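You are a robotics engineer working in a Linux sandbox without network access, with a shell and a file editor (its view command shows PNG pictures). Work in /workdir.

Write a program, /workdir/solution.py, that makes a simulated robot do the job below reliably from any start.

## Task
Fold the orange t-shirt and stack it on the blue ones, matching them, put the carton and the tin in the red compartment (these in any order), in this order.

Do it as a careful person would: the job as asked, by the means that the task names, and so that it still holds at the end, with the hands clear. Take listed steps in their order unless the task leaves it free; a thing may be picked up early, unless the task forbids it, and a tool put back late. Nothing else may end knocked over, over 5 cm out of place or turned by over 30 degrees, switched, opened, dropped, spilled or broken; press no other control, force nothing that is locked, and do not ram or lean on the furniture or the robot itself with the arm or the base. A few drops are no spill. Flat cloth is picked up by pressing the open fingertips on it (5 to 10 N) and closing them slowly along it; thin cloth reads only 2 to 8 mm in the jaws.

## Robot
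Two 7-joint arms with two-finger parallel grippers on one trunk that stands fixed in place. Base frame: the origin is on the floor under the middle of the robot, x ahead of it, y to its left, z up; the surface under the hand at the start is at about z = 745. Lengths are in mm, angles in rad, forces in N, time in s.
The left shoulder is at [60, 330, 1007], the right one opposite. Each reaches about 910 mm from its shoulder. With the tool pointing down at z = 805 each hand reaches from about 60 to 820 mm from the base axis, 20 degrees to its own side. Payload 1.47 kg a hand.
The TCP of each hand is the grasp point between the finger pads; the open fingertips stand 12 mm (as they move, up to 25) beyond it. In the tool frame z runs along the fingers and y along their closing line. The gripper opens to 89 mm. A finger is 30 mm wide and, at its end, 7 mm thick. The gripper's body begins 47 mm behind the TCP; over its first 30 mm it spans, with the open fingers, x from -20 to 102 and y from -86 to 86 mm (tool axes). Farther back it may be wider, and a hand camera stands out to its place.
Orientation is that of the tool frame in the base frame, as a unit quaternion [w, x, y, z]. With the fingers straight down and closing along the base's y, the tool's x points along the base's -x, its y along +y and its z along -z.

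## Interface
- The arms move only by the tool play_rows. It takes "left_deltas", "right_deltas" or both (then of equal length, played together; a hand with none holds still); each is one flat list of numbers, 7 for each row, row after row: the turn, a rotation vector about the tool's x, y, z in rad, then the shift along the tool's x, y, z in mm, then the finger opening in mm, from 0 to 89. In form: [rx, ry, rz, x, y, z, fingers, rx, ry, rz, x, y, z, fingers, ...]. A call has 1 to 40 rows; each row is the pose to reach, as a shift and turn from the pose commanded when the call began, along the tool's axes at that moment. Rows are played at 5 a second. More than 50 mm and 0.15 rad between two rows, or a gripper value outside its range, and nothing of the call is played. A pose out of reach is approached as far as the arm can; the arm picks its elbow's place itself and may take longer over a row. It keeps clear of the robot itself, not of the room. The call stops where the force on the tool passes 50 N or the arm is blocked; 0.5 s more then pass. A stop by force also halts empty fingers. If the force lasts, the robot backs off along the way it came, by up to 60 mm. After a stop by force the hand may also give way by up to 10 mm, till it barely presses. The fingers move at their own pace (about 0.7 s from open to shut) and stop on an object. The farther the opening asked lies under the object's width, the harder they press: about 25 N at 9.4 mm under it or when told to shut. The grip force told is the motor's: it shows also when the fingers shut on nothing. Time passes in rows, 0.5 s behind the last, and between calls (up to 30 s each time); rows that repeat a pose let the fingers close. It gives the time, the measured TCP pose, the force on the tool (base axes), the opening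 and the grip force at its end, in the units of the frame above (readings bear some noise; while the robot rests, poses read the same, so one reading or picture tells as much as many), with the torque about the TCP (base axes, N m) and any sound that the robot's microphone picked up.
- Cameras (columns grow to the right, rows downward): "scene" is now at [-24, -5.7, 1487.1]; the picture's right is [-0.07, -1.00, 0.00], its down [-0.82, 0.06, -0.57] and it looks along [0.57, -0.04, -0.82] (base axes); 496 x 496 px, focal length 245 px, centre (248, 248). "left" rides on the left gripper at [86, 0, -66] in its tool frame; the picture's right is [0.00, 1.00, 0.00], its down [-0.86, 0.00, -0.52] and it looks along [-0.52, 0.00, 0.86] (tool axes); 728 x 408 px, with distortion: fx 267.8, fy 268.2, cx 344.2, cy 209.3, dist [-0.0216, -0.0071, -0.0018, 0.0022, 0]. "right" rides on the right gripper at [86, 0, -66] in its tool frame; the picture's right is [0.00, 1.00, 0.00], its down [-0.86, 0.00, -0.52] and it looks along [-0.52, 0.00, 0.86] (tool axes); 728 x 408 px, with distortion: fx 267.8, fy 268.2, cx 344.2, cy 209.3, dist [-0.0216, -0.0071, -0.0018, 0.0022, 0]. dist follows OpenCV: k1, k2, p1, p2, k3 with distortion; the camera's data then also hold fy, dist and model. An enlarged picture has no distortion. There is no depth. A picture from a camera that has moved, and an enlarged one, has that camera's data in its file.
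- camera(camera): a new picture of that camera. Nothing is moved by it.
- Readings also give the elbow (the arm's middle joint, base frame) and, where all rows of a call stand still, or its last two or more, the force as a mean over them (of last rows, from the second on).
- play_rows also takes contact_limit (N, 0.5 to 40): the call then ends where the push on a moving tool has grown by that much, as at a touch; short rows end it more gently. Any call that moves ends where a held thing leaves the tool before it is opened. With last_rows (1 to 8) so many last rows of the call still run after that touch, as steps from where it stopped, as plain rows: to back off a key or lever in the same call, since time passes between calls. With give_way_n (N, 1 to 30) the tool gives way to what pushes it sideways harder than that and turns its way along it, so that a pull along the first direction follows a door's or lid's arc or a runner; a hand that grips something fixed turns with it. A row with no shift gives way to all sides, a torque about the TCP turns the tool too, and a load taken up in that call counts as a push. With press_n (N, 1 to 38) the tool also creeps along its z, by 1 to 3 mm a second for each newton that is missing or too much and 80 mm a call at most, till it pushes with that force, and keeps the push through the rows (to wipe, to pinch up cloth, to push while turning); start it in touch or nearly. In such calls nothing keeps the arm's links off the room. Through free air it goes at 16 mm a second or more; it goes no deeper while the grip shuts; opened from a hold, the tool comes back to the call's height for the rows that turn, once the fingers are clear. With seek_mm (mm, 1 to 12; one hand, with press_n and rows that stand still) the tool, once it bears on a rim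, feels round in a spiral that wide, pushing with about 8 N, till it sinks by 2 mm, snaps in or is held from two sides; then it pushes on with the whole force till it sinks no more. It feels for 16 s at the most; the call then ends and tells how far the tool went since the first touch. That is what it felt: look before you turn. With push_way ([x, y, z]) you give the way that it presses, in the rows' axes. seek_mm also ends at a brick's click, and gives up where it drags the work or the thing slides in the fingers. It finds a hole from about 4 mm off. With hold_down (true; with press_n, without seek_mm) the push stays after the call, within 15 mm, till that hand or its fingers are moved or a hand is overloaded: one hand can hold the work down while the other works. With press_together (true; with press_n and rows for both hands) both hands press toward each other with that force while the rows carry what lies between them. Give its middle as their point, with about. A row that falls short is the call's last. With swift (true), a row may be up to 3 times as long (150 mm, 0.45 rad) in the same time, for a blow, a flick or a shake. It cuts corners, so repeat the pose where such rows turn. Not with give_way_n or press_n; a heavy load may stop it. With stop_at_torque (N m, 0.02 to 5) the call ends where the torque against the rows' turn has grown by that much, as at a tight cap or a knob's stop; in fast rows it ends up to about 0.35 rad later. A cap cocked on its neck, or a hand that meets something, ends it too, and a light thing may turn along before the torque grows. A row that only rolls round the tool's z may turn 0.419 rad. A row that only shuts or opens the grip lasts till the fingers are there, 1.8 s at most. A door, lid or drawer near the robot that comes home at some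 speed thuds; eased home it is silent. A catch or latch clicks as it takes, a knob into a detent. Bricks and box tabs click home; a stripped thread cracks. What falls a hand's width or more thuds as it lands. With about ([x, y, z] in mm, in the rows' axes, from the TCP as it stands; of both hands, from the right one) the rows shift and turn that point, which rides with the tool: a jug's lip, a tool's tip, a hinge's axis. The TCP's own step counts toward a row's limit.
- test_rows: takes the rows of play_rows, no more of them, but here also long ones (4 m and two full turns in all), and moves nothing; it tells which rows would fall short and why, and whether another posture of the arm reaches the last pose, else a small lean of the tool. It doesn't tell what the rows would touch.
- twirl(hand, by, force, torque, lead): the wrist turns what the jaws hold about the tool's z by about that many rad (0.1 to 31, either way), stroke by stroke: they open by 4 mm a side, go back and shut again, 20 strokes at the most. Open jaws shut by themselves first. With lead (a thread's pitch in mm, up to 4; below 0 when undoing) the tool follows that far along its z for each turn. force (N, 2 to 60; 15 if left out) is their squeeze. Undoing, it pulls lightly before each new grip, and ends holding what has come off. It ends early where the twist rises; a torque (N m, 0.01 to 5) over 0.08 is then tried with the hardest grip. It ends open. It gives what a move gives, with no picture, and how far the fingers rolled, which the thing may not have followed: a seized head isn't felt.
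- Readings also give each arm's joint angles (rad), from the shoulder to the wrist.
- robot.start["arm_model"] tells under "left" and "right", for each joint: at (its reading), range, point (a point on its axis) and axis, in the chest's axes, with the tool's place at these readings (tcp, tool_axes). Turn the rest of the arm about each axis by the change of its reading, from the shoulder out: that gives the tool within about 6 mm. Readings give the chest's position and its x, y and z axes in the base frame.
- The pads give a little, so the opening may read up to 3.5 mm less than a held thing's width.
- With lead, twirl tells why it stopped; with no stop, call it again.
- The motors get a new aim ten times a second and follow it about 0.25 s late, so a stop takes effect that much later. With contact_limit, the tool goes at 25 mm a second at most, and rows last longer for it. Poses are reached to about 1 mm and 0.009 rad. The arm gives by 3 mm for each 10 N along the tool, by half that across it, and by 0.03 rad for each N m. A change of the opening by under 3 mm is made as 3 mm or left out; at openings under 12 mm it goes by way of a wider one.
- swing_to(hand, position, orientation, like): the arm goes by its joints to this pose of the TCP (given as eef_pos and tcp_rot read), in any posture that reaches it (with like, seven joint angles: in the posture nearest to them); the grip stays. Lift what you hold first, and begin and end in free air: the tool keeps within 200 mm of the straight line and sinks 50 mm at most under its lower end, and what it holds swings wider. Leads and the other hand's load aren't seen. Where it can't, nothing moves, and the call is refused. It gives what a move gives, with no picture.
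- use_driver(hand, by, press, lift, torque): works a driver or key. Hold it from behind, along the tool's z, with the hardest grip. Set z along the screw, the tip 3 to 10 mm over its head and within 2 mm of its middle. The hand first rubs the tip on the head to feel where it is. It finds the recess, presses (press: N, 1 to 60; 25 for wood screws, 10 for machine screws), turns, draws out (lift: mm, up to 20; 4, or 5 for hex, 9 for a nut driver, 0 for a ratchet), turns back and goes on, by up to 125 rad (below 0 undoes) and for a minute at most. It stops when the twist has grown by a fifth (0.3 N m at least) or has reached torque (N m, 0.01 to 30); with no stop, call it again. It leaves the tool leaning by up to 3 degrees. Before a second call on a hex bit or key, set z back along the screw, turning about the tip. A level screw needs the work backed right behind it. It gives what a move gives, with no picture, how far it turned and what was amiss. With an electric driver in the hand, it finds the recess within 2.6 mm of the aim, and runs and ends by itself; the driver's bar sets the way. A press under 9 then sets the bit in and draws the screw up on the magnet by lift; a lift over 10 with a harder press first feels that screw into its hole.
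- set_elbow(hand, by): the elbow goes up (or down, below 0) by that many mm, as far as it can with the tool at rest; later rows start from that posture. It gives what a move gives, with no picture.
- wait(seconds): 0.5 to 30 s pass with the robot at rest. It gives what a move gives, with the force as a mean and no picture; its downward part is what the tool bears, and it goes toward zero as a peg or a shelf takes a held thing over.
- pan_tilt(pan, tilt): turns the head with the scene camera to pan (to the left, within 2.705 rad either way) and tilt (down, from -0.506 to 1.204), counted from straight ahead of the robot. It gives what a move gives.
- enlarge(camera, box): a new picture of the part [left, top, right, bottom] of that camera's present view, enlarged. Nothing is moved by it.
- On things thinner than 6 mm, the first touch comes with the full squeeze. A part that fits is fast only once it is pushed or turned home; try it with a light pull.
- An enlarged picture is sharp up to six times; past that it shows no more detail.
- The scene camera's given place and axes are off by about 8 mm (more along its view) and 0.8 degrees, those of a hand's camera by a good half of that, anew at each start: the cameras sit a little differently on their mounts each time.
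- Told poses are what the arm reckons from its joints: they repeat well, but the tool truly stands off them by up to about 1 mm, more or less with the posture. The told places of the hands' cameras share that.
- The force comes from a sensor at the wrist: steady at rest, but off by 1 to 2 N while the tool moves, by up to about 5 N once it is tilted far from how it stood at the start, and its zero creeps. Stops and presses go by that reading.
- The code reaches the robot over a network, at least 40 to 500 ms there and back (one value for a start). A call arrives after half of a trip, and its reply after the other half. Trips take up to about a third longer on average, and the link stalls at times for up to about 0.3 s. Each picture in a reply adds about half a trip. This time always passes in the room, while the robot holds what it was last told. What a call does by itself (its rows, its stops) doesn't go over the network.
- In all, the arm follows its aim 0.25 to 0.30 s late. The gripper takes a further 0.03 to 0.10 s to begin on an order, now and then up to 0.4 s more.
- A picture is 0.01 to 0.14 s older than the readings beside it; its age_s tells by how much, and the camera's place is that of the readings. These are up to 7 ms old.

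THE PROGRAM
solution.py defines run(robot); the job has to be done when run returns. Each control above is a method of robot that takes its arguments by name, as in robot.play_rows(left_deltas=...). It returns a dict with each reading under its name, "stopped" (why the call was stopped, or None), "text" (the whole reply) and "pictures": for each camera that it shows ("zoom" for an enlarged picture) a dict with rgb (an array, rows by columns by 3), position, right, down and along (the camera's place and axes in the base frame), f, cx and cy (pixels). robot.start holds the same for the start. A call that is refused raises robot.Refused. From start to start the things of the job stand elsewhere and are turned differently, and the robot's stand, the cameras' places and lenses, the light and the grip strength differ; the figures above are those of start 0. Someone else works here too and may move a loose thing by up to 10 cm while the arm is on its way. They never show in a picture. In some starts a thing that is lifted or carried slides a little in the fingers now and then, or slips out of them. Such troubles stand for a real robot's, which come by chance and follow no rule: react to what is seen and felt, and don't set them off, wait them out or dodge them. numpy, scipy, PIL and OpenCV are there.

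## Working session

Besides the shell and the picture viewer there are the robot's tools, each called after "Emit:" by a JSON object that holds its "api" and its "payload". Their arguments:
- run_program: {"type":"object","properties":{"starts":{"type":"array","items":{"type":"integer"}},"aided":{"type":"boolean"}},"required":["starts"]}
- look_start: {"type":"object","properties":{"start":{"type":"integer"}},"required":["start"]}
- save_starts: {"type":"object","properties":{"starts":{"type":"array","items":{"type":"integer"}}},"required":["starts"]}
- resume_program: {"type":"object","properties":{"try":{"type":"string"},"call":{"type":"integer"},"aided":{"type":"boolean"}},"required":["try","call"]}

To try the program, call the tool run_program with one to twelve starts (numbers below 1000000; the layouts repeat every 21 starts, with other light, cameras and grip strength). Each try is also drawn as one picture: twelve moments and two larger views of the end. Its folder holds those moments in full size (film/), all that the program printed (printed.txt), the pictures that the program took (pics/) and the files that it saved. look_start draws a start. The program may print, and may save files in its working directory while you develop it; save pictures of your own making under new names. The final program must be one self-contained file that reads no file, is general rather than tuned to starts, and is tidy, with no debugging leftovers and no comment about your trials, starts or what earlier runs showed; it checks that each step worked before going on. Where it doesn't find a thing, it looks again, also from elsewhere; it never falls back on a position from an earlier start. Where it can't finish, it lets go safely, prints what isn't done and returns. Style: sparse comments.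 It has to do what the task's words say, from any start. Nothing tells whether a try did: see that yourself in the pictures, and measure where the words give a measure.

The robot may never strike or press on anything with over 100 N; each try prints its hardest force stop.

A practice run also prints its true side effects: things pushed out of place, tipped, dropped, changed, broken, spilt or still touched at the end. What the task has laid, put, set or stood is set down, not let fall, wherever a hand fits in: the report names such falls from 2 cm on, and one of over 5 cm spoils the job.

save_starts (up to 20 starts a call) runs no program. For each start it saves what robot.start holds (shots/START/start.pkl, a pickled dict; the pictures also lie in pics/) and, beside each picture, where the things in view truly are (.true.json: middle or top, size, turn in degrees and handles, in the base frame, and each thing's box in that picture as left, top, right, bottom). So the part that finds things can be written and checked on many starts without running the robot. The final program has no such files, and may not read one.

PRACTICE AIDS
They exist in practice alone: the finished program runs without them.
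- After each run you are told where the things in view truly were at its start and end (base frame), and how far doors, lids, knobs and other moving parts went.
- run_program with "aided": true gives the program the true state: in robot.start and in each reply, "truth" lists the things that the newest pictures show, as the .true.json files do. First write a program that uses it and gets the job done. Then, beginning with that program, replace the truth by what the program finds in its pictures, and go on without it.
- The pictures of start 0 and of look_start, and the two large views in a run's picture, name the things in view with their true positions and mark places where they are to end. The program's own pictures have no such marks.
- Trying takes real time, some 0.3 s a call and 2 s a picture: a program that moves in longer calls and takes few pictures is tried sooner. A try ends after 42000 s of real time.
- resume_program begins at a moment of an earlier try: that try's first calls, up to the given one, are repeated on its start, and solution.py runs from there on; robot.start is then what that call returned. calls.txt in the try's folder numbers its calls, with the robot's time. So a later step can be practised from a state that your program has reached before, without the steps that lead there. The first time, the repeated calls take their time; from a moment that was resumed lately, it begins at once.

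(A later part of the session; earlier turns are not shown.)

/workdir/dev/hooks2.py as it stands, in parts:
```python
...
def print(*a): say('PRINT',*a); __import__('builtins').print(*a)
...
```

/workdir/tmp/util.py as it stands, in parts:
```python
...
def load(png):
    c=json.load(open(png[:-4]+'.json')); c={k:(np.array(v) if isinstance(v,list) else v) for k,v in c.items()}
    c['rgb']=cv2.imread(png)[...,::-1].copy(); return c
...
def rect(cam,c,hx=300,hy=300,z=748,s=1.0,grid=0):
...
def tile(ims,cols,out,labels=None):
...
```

View /workdir/runs/025_start224/film.png

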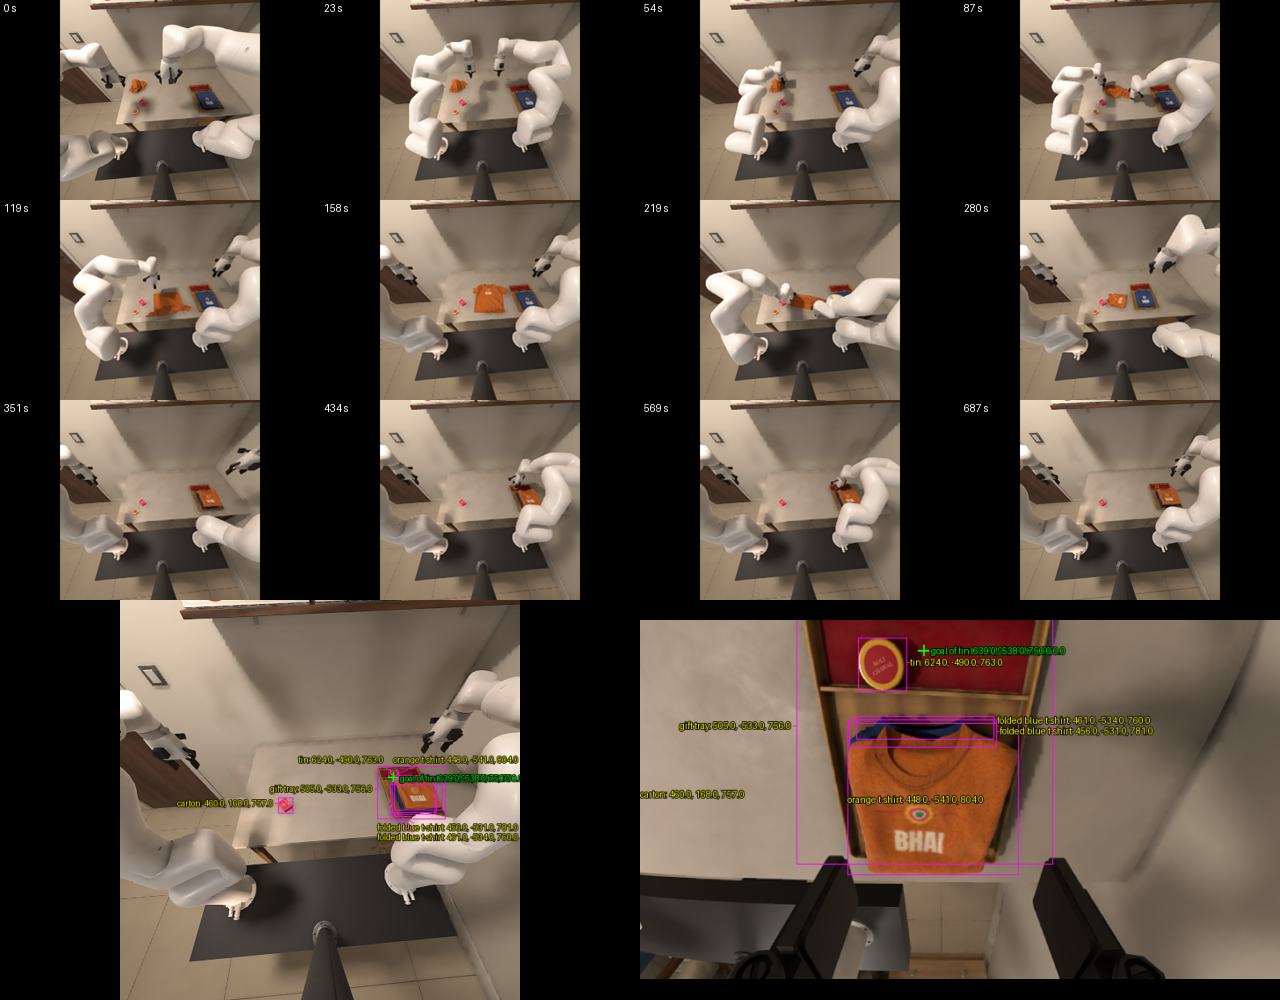

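View /workdir/runs/025_start234/film.png

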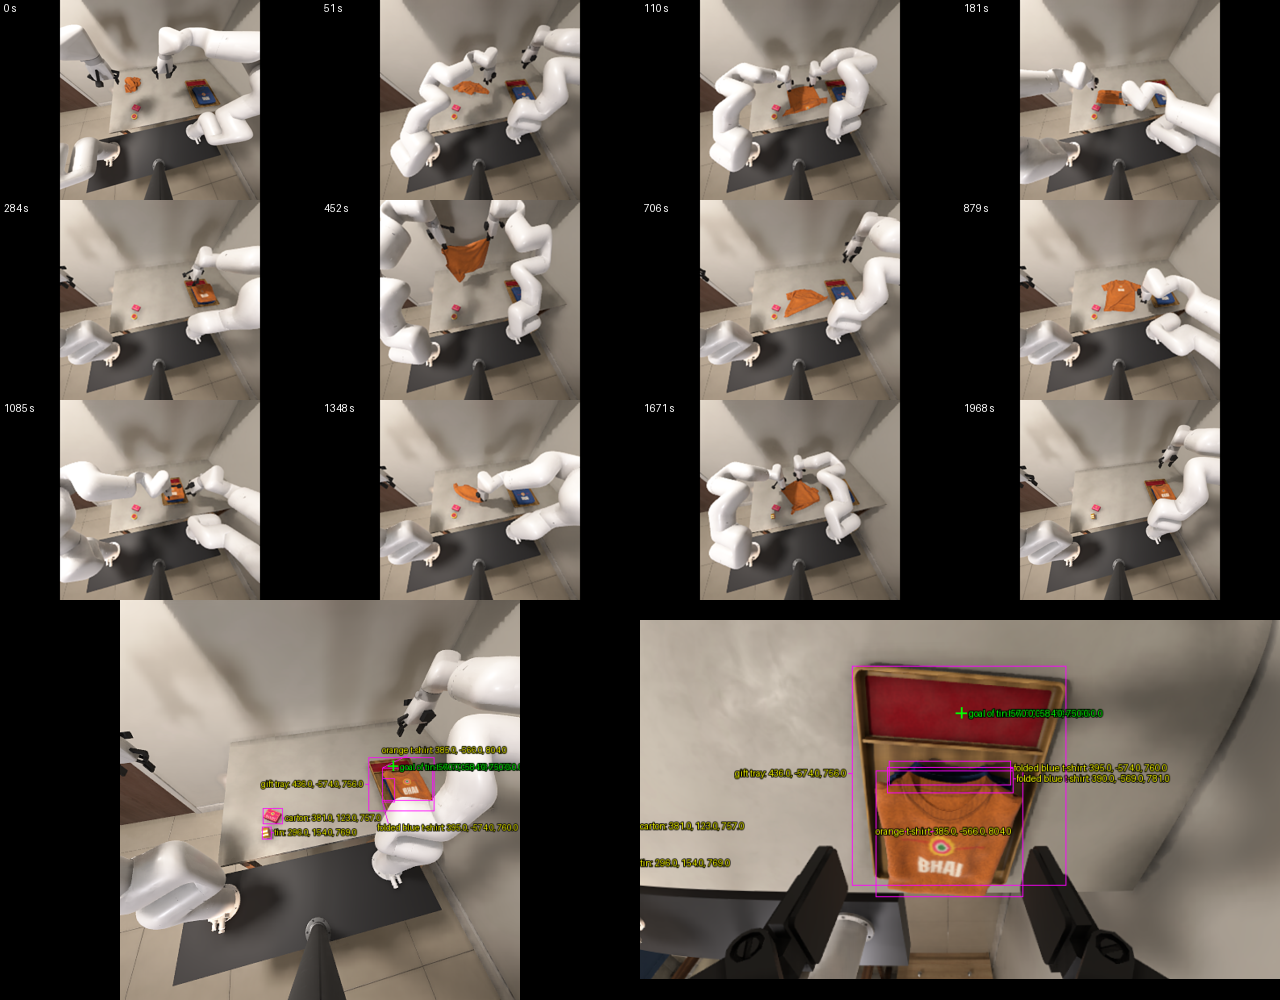

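```bash
cd /workdir/tmp && python - <<'E'
import glob,cv2,numpy as np
from util import *
ims=[];lab=[]
for n in (177,181,183,191,194,197,200,209,212,216,219,227,230,233,236,244):
    c=load(f'../runs/025_start224/pics/{n:03d}_zoom.png')
    print(n,c['position'].round().tolist())
    if n<192: ctr=(480,-150) if c['position'][2]>1400 else c['position'][:2]
    else: ctr=(600,-480)
    ims.append(rect(c,ctr,130,190,z=771,s=.95)); lab.append(n)
tile(ims,4,'a.png',lab)
E
sed -n '140,172p' ../runs/025_start224/calls.txt | awk '{printf "%s:%s:%s ", $1,$2,substr($4,1,4)}'
```

```text
177 [460.0, -535.0, 1227.0]
181 [468.0, -120.0, 1026.0]
183 [554.0, -123.0, 880.0]
191 [-24.0, -7.0, 1488.0]
194 [614.0, -538.0, 1116.0]
197 [460.0, -536.0, 1226.0]
200 [618.0, -446.0, 1026.0]
209 [-24.0, -7.0, 1488.0]
212 [614.0, -538.0, 1116.0]
216 [460.0, -536.0, 1227.0]
219 [602.0, -489.0, 1026.0]
227 [-24.0, -7.0, 1488.0]
230 [614.0, -537.0, 1117.0]
233 [460.0, -536.0, 1226.0]
236 [606.0, -489.0, 1026.0]
244 [-24.0, -7.0, 1488.0]
140:387.5:swin 141:389.3:play 142:389.8:enla 143:392.8:swin 144:394.6:play 145:395.1:enla 146:397.4:play 147:397.9:enla 148:399.3:play 149:401.9:play 150:404.5:play 151:409.0:play 152:411.8:play 153:413.4:swin 154:413.9:enla 155:415.8:swin 156:418.0:play 157:418.4:enla 158:421.2:swin 159:424.0:play 160:424.4:enla 161:426.6:swin 162:428.4:play 163:428.9:enla 164:432.0:swin 165:433.7:play 166:437.9:play 167:439.1:play 168:441.7:play 169:444.5:play 170:447.4:swin 171:447.8:enla 172:449.8:swin 
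```

View /workdir/tmp/a.png

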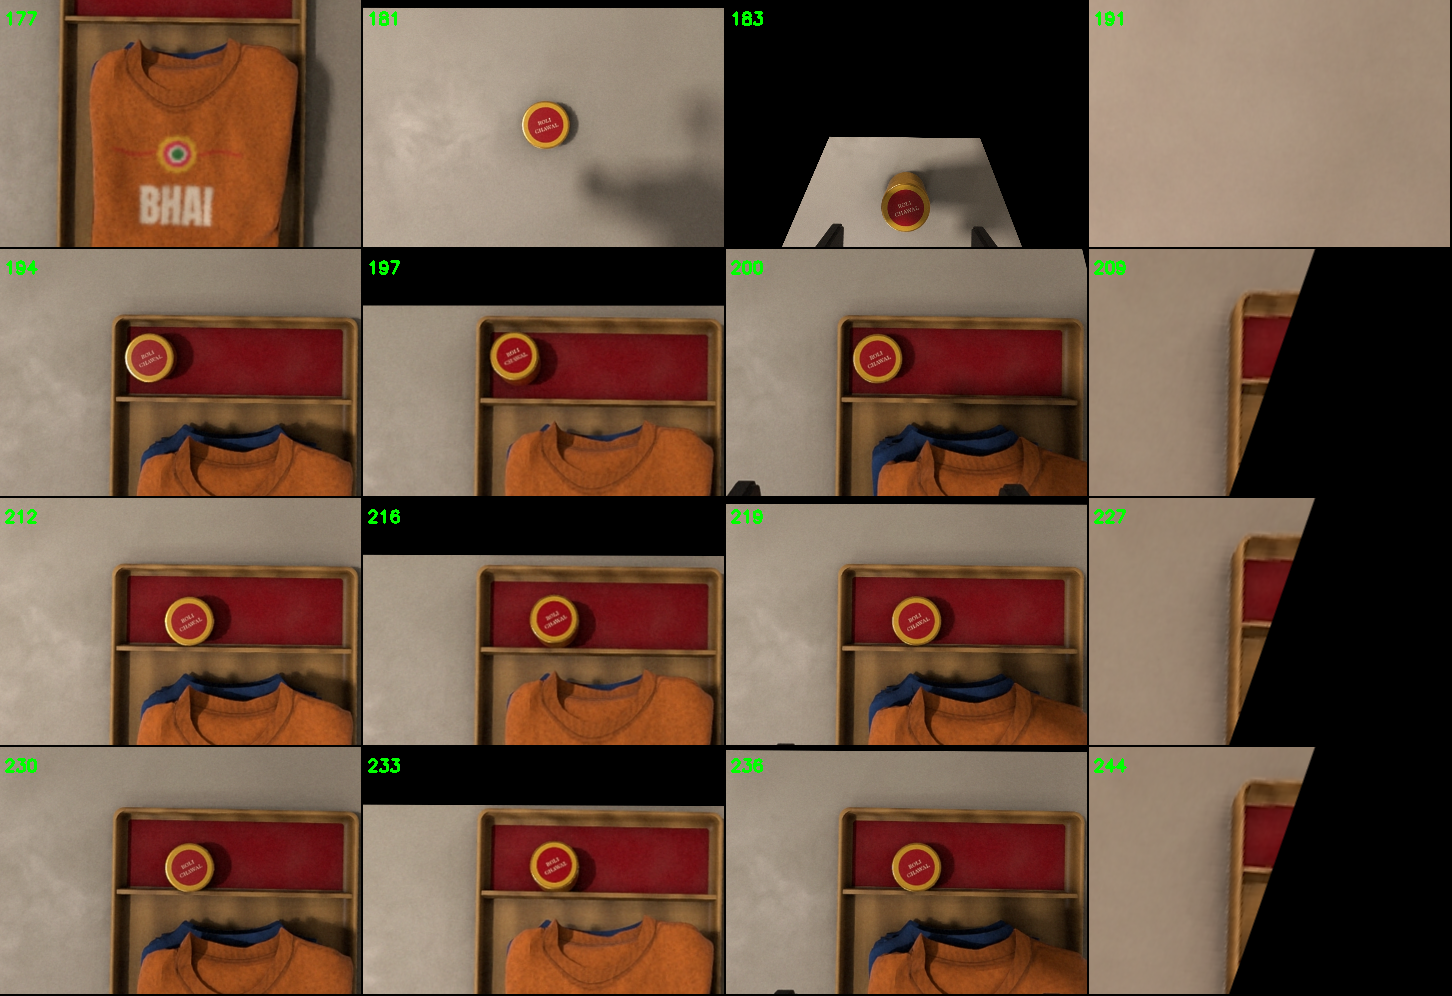

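```bash
cd /workdir && cmp solution.py dev/tidy_4.py && printf 'def run(robot):\n    pass\n' > solution.py
```

```text
(no output)
```

Emit:
{"api": "resume_program", "payload": {"try": "025_start224", "call": 1}}

```text
start 224: the program ran to its end; ended at 4 s after 0 calls; force stops 0; side effects: none; picture: runs/026_start224/film.png
truly, at the start (base frame, mm): orange t-shirt middle [713.0, 245.0, 777.0], its own corners (two of the hem, then the upper outer ends) [[633.0, 248.0, 746.0], [707.0, 249.0, 746.0], [753.0, 142.0, 746.0], [665.0, 327.0, 746.0]], the middle of its top edge [794.0, 214.0, 750.0], 20% lying open; carton middle [460.0, 168.0, 757.0], turned 36.0 degrees; red compartment top [614.0, -529.0, 750.0], turned -89.0 degrees; tin middle [350.0, 233.0, 758.0], turned -106.0 degrees
truly, at the end (base frame, mm): orange t-shirt middle [713.0, 245.0, 777.0], its own corners (two of the hem, then the upper outer ends) [[633.0, 248.0, 746.0], [707.0, 249.0, 746.0], [753.0, 142.0, 746.0], [665.0, 327.0, 746.0]], the middle of its top edge [794.0, 214.0, 750.0], 20% lying open; carton middle [460.0, 168.0, 757.0], turned 36.0 degrees; red compartment top [614.0, -529.0, 750.0], turned -89.0 degrees; tin middle [350.0, 233.0, 758.0], turned -106.0 degrees
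```

```bash
cd /workdir && cp dev/tidy_4.py solution.py
```

```text
(no output)
```

```bash
cd /workdir/tmp && python - <<'E'
import glob,cv2,numpy as np
from util import *
ims=[];lab=[]
for p in sorted(glob.glob('../runs/025_start234/pics/*_zoom.png')):
    n=int(p.split('/')[-1].split('_')[0])
    if not 560<n<790: continue
    c=load(p)
    if c['position'][2]<1400: continue
    im=rect(c,(480,-80),270,330,z=752,s=.42)
    if im[int(.42*(270+480-300)),int(.42*(330-80-150))].sum()==0 or (lab and n-lab[-1]<3): continue
    ims.append(np.clip(im*(200/np.percentile(im,95)),0,255).astype(np.uint8)); lab.append(n)
print(lab); tile(ims,6,'a.png',lab)
E
python neat.py 025 231,232,220,222,223,224,227,228,229,230,234,263 2>&1 | cut -c1-130; cp o.png o1.png; ls ../runs/025_start234/pics | tail -24 | grep png | tr '\n' ' '; tail -32 ../runs/025_start234/calls.txt | awk '{printf "%s:%s:%s ", $1,$2,substr($4,1,4)}'
```

```text
[566, 576, 588, 601, 613, 626, 635, 643, 651, 664, 679, 695, 707, 720, 732, 741, 751, 767]
231 143 edges L+8 R-5 T+2 B-2 size +3 -2 fill 0.90 out 6 0 collar +1 turn +1 crease 0.045
232 144 edges L+0 R+2 T+8 B+6 size -1 +15 fill 0.87 out 4 6 collar -6 turn +4 crease 0.051
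 (220 142 edges L-11 R+25 T+0 B+1 size +13 +2 fill 0.83 out 2 13 collar +99 turn +1 crease 0.068)
 (220 156 edges L+18 R+7 T-3 B-2 size +20 -1 fill 0.86 out 11 4 collar -20 turn -5 crease 0.067)
220 366 edges L-11 R+20 T-3 B+1 size +9 -5 fill 0.87 out 7 7 collar +0 turn -2 crease 0.054
222 258 edges L+12 R+0 T+3 B+0 size +14 +0 fill 0.84 out 5 8 collar +99 turn +4 crease 0.054
223 150 edges L+6 R+0 T+7 B-3 size +6 +3 fill 0.88 out 9 1 collar +90 turn +0 crease 0.052
224 144 edges L-2 R+20 T+0 B+1 size +16 +3 fill 0.86 out 2 6 collar +100 turn +0 crease 0.052
227 143 edges L+2 R+3 T+4 B+0 size +6 +4 fill 0.90 out 7 0 collar -6 turn +0 crease 0.045
228 144 edges L+4 R+9 T+0 B-5 size +15 -6 fill 0.88 out 6 6 collar -1 turn +1 crease 0.052
229 319 edges L-1 R+0 T-1 B-2 size -2 -3 fill 0.90 out 3 1 collar +4 turn +1 crease 0.046
230 148 edges L+2 R-6 T+2 B+0 size -3 +1 fill 0.90 out 6 0 collar +0 turn +0 crease 0.048
 (234 148 edges L+11 R+20 T+4 B+0 size +33 +0 fill 0.84 out 2 23 collar +18 turn +4 crease 0.055)
 (234 478 edges L+14 R+17 T+1 B-3 size +30 -2 fill 0.86 out 1 16 collar +10 turn +2 crease 0.043)
234 779 edges L+5 R+3 T-5 B-2 size +7 -7 fill 0.88 out 7 5 collar +1 turn +0 crease 0.046
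263 143 edges L-8 R+11 T+4 B+0 size +2 +3 fill 0.88 out 1 4 collar +94 turn +0 crease 0.058
767_zoom.png 779_zoom.png 787_zoom.png 790_zoom.png 792_zoom.png 795_zoom.png 798_zoom.png 801_zoom.png 805_zoom.png 809_zoom.png 812_zoom.png 815_zoom.png 721:1931.1:enla 722:1932.0:swin 723:1933.3:play 724:1933.4:enla 725:1935.0:swin 726:1935.1:enla 727:1936.4:swin 728:1937.8:play 729:1937.8:enla 730:1938.8:swin 731:1940.2:play 732:1940.3:enla 733:1941.9:swin 734:1943.3:play 735:1943.3:enla 736:1945.2:swin 737:1947.7:swin 738:1949.5:play 739:1949.5:enla 740:1951.8:swin 741:1953.9:play 742:1954.0:enla 743:1956.3:swin 744:1957.7:play 745:1957.8:enla 746:1959.6:swin 747:1961.0:play 748:1961.0:enla 749:1963.1:play 750:1965.1:play 751:1967.2:swin 752:1968.2:swin 
```

View /workdir/tmp/a.png

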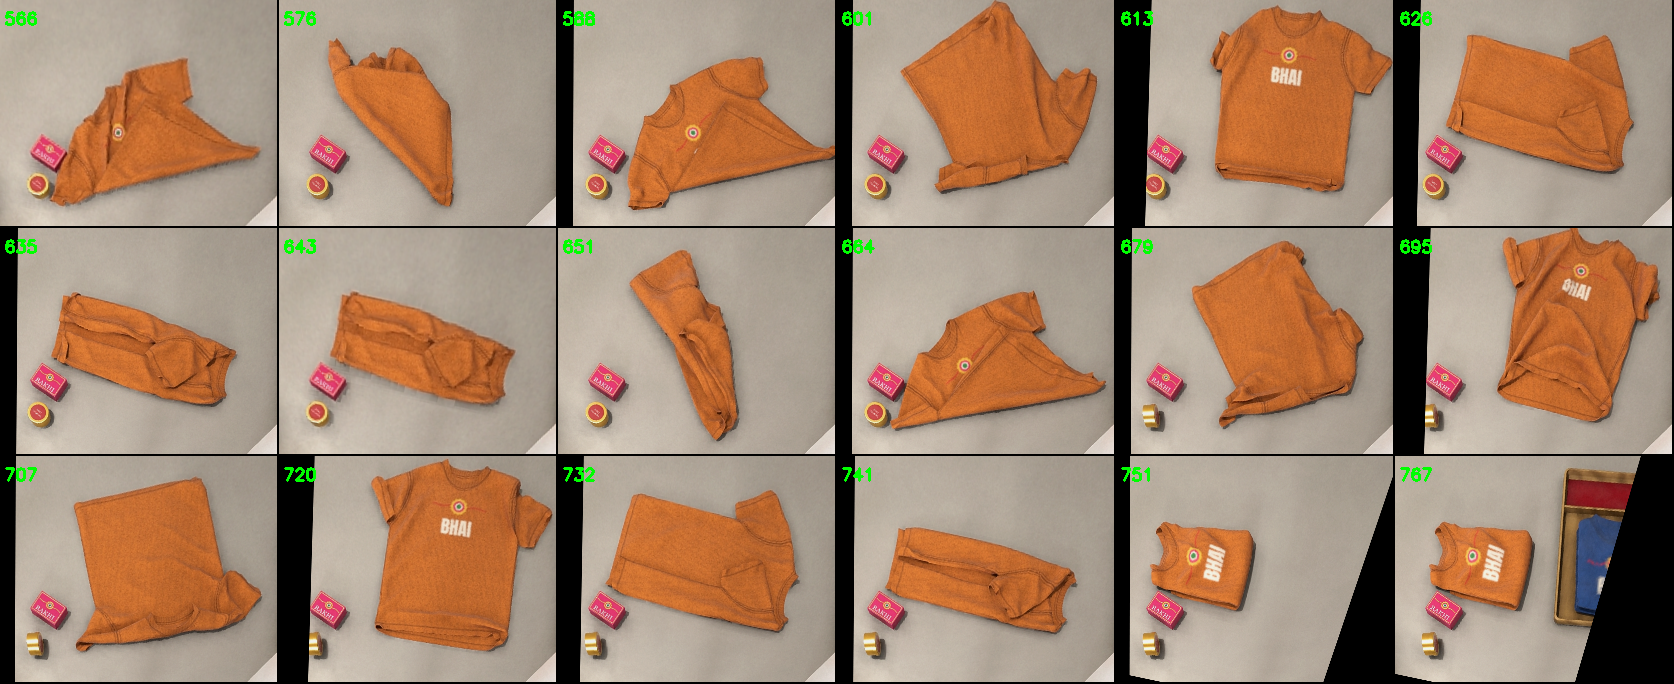

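```bash
cd /workdir/tmp && python - <<'E'
import glob,cv2,numpy as np
from util import *
ims=[];lab=[]
for n in (790,801,805,809,812,815):
    c=load(f'../runs/025_start234/pics/{n}_zoom.png'); print(n,c['position'].round().tolist())
    ims.append(rect(c,(320,140),80,70,z=770,s=1.6)); lab.append(n)
for r,ns in (('023_start213',(111,122,132,152)),('025_start234',(0,))):
    pass
tile(ims,6,'b.png',lab)
a=cv2.imread('o1.png'); a=cv2.resize(a,None,fx=.72,fy=.72,interpolation=cv2.INTER_AREA); b=cv2.imread('b.png')
W=max(a.shape[1],b.shape[1]); cv2.imwrite('b.png',np.vstack([np.pad(x,((0,0),(0,W-x.shape[1]),(0,0))) for x in (a,b)]))
ims=[];lab=[]
for r,lo,hi in (('023_start213',80,153),('025_start234',76,149),('025_start234',405,479),('023_start213',240,309)):
    row=[]
    for p in sorted(glob.glob(f'../runs/{r}/pics/*_zoom.png')):
        n=int(p.split('/')[-1].split('_')[0])
        if not lo<n<hi: continue
        c=load(p)
        if c['position'][2]<1400 and n<hi-2: continue
        im=rect(c,(520,-100),250,290,z=752,s=.55) if c['position'][2]>1400 else rect(c,c['position'][:2],150,174,z=806,s=.917)
        R,G,B=np.moveaxis(im.astype(float)+1,2,0)
        if ((B/R<.42)&(G/R>.35)&(G/R<.62)&(R>70)).sum()<9000 or (row and n-row[-1][0]<3): continue
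        row.append((n,np.clip(im*(200/np.percentile(im,95)),0,255).astype(np.uint8)))
    row=[x for i,x in enumerate(row) if i!=len(row)-2][-5:]
    ims+=[x[1] for x in row]; lab+=[r[-3:]+':%d'%x[0] for x in row]
tile(ims,5,'a.png',lab)
E
```

```text
790 [413.0, -565.0, 1227.0]
801 [512.0, -311.0, 1116.0]
805 [379.0, 0.0, 1117.0]
809 [599.0, -1.0, 1118.0]
812 [380.0, 300.0, 1117.0]
815 [599.0, 300.0, 1117.0]
```

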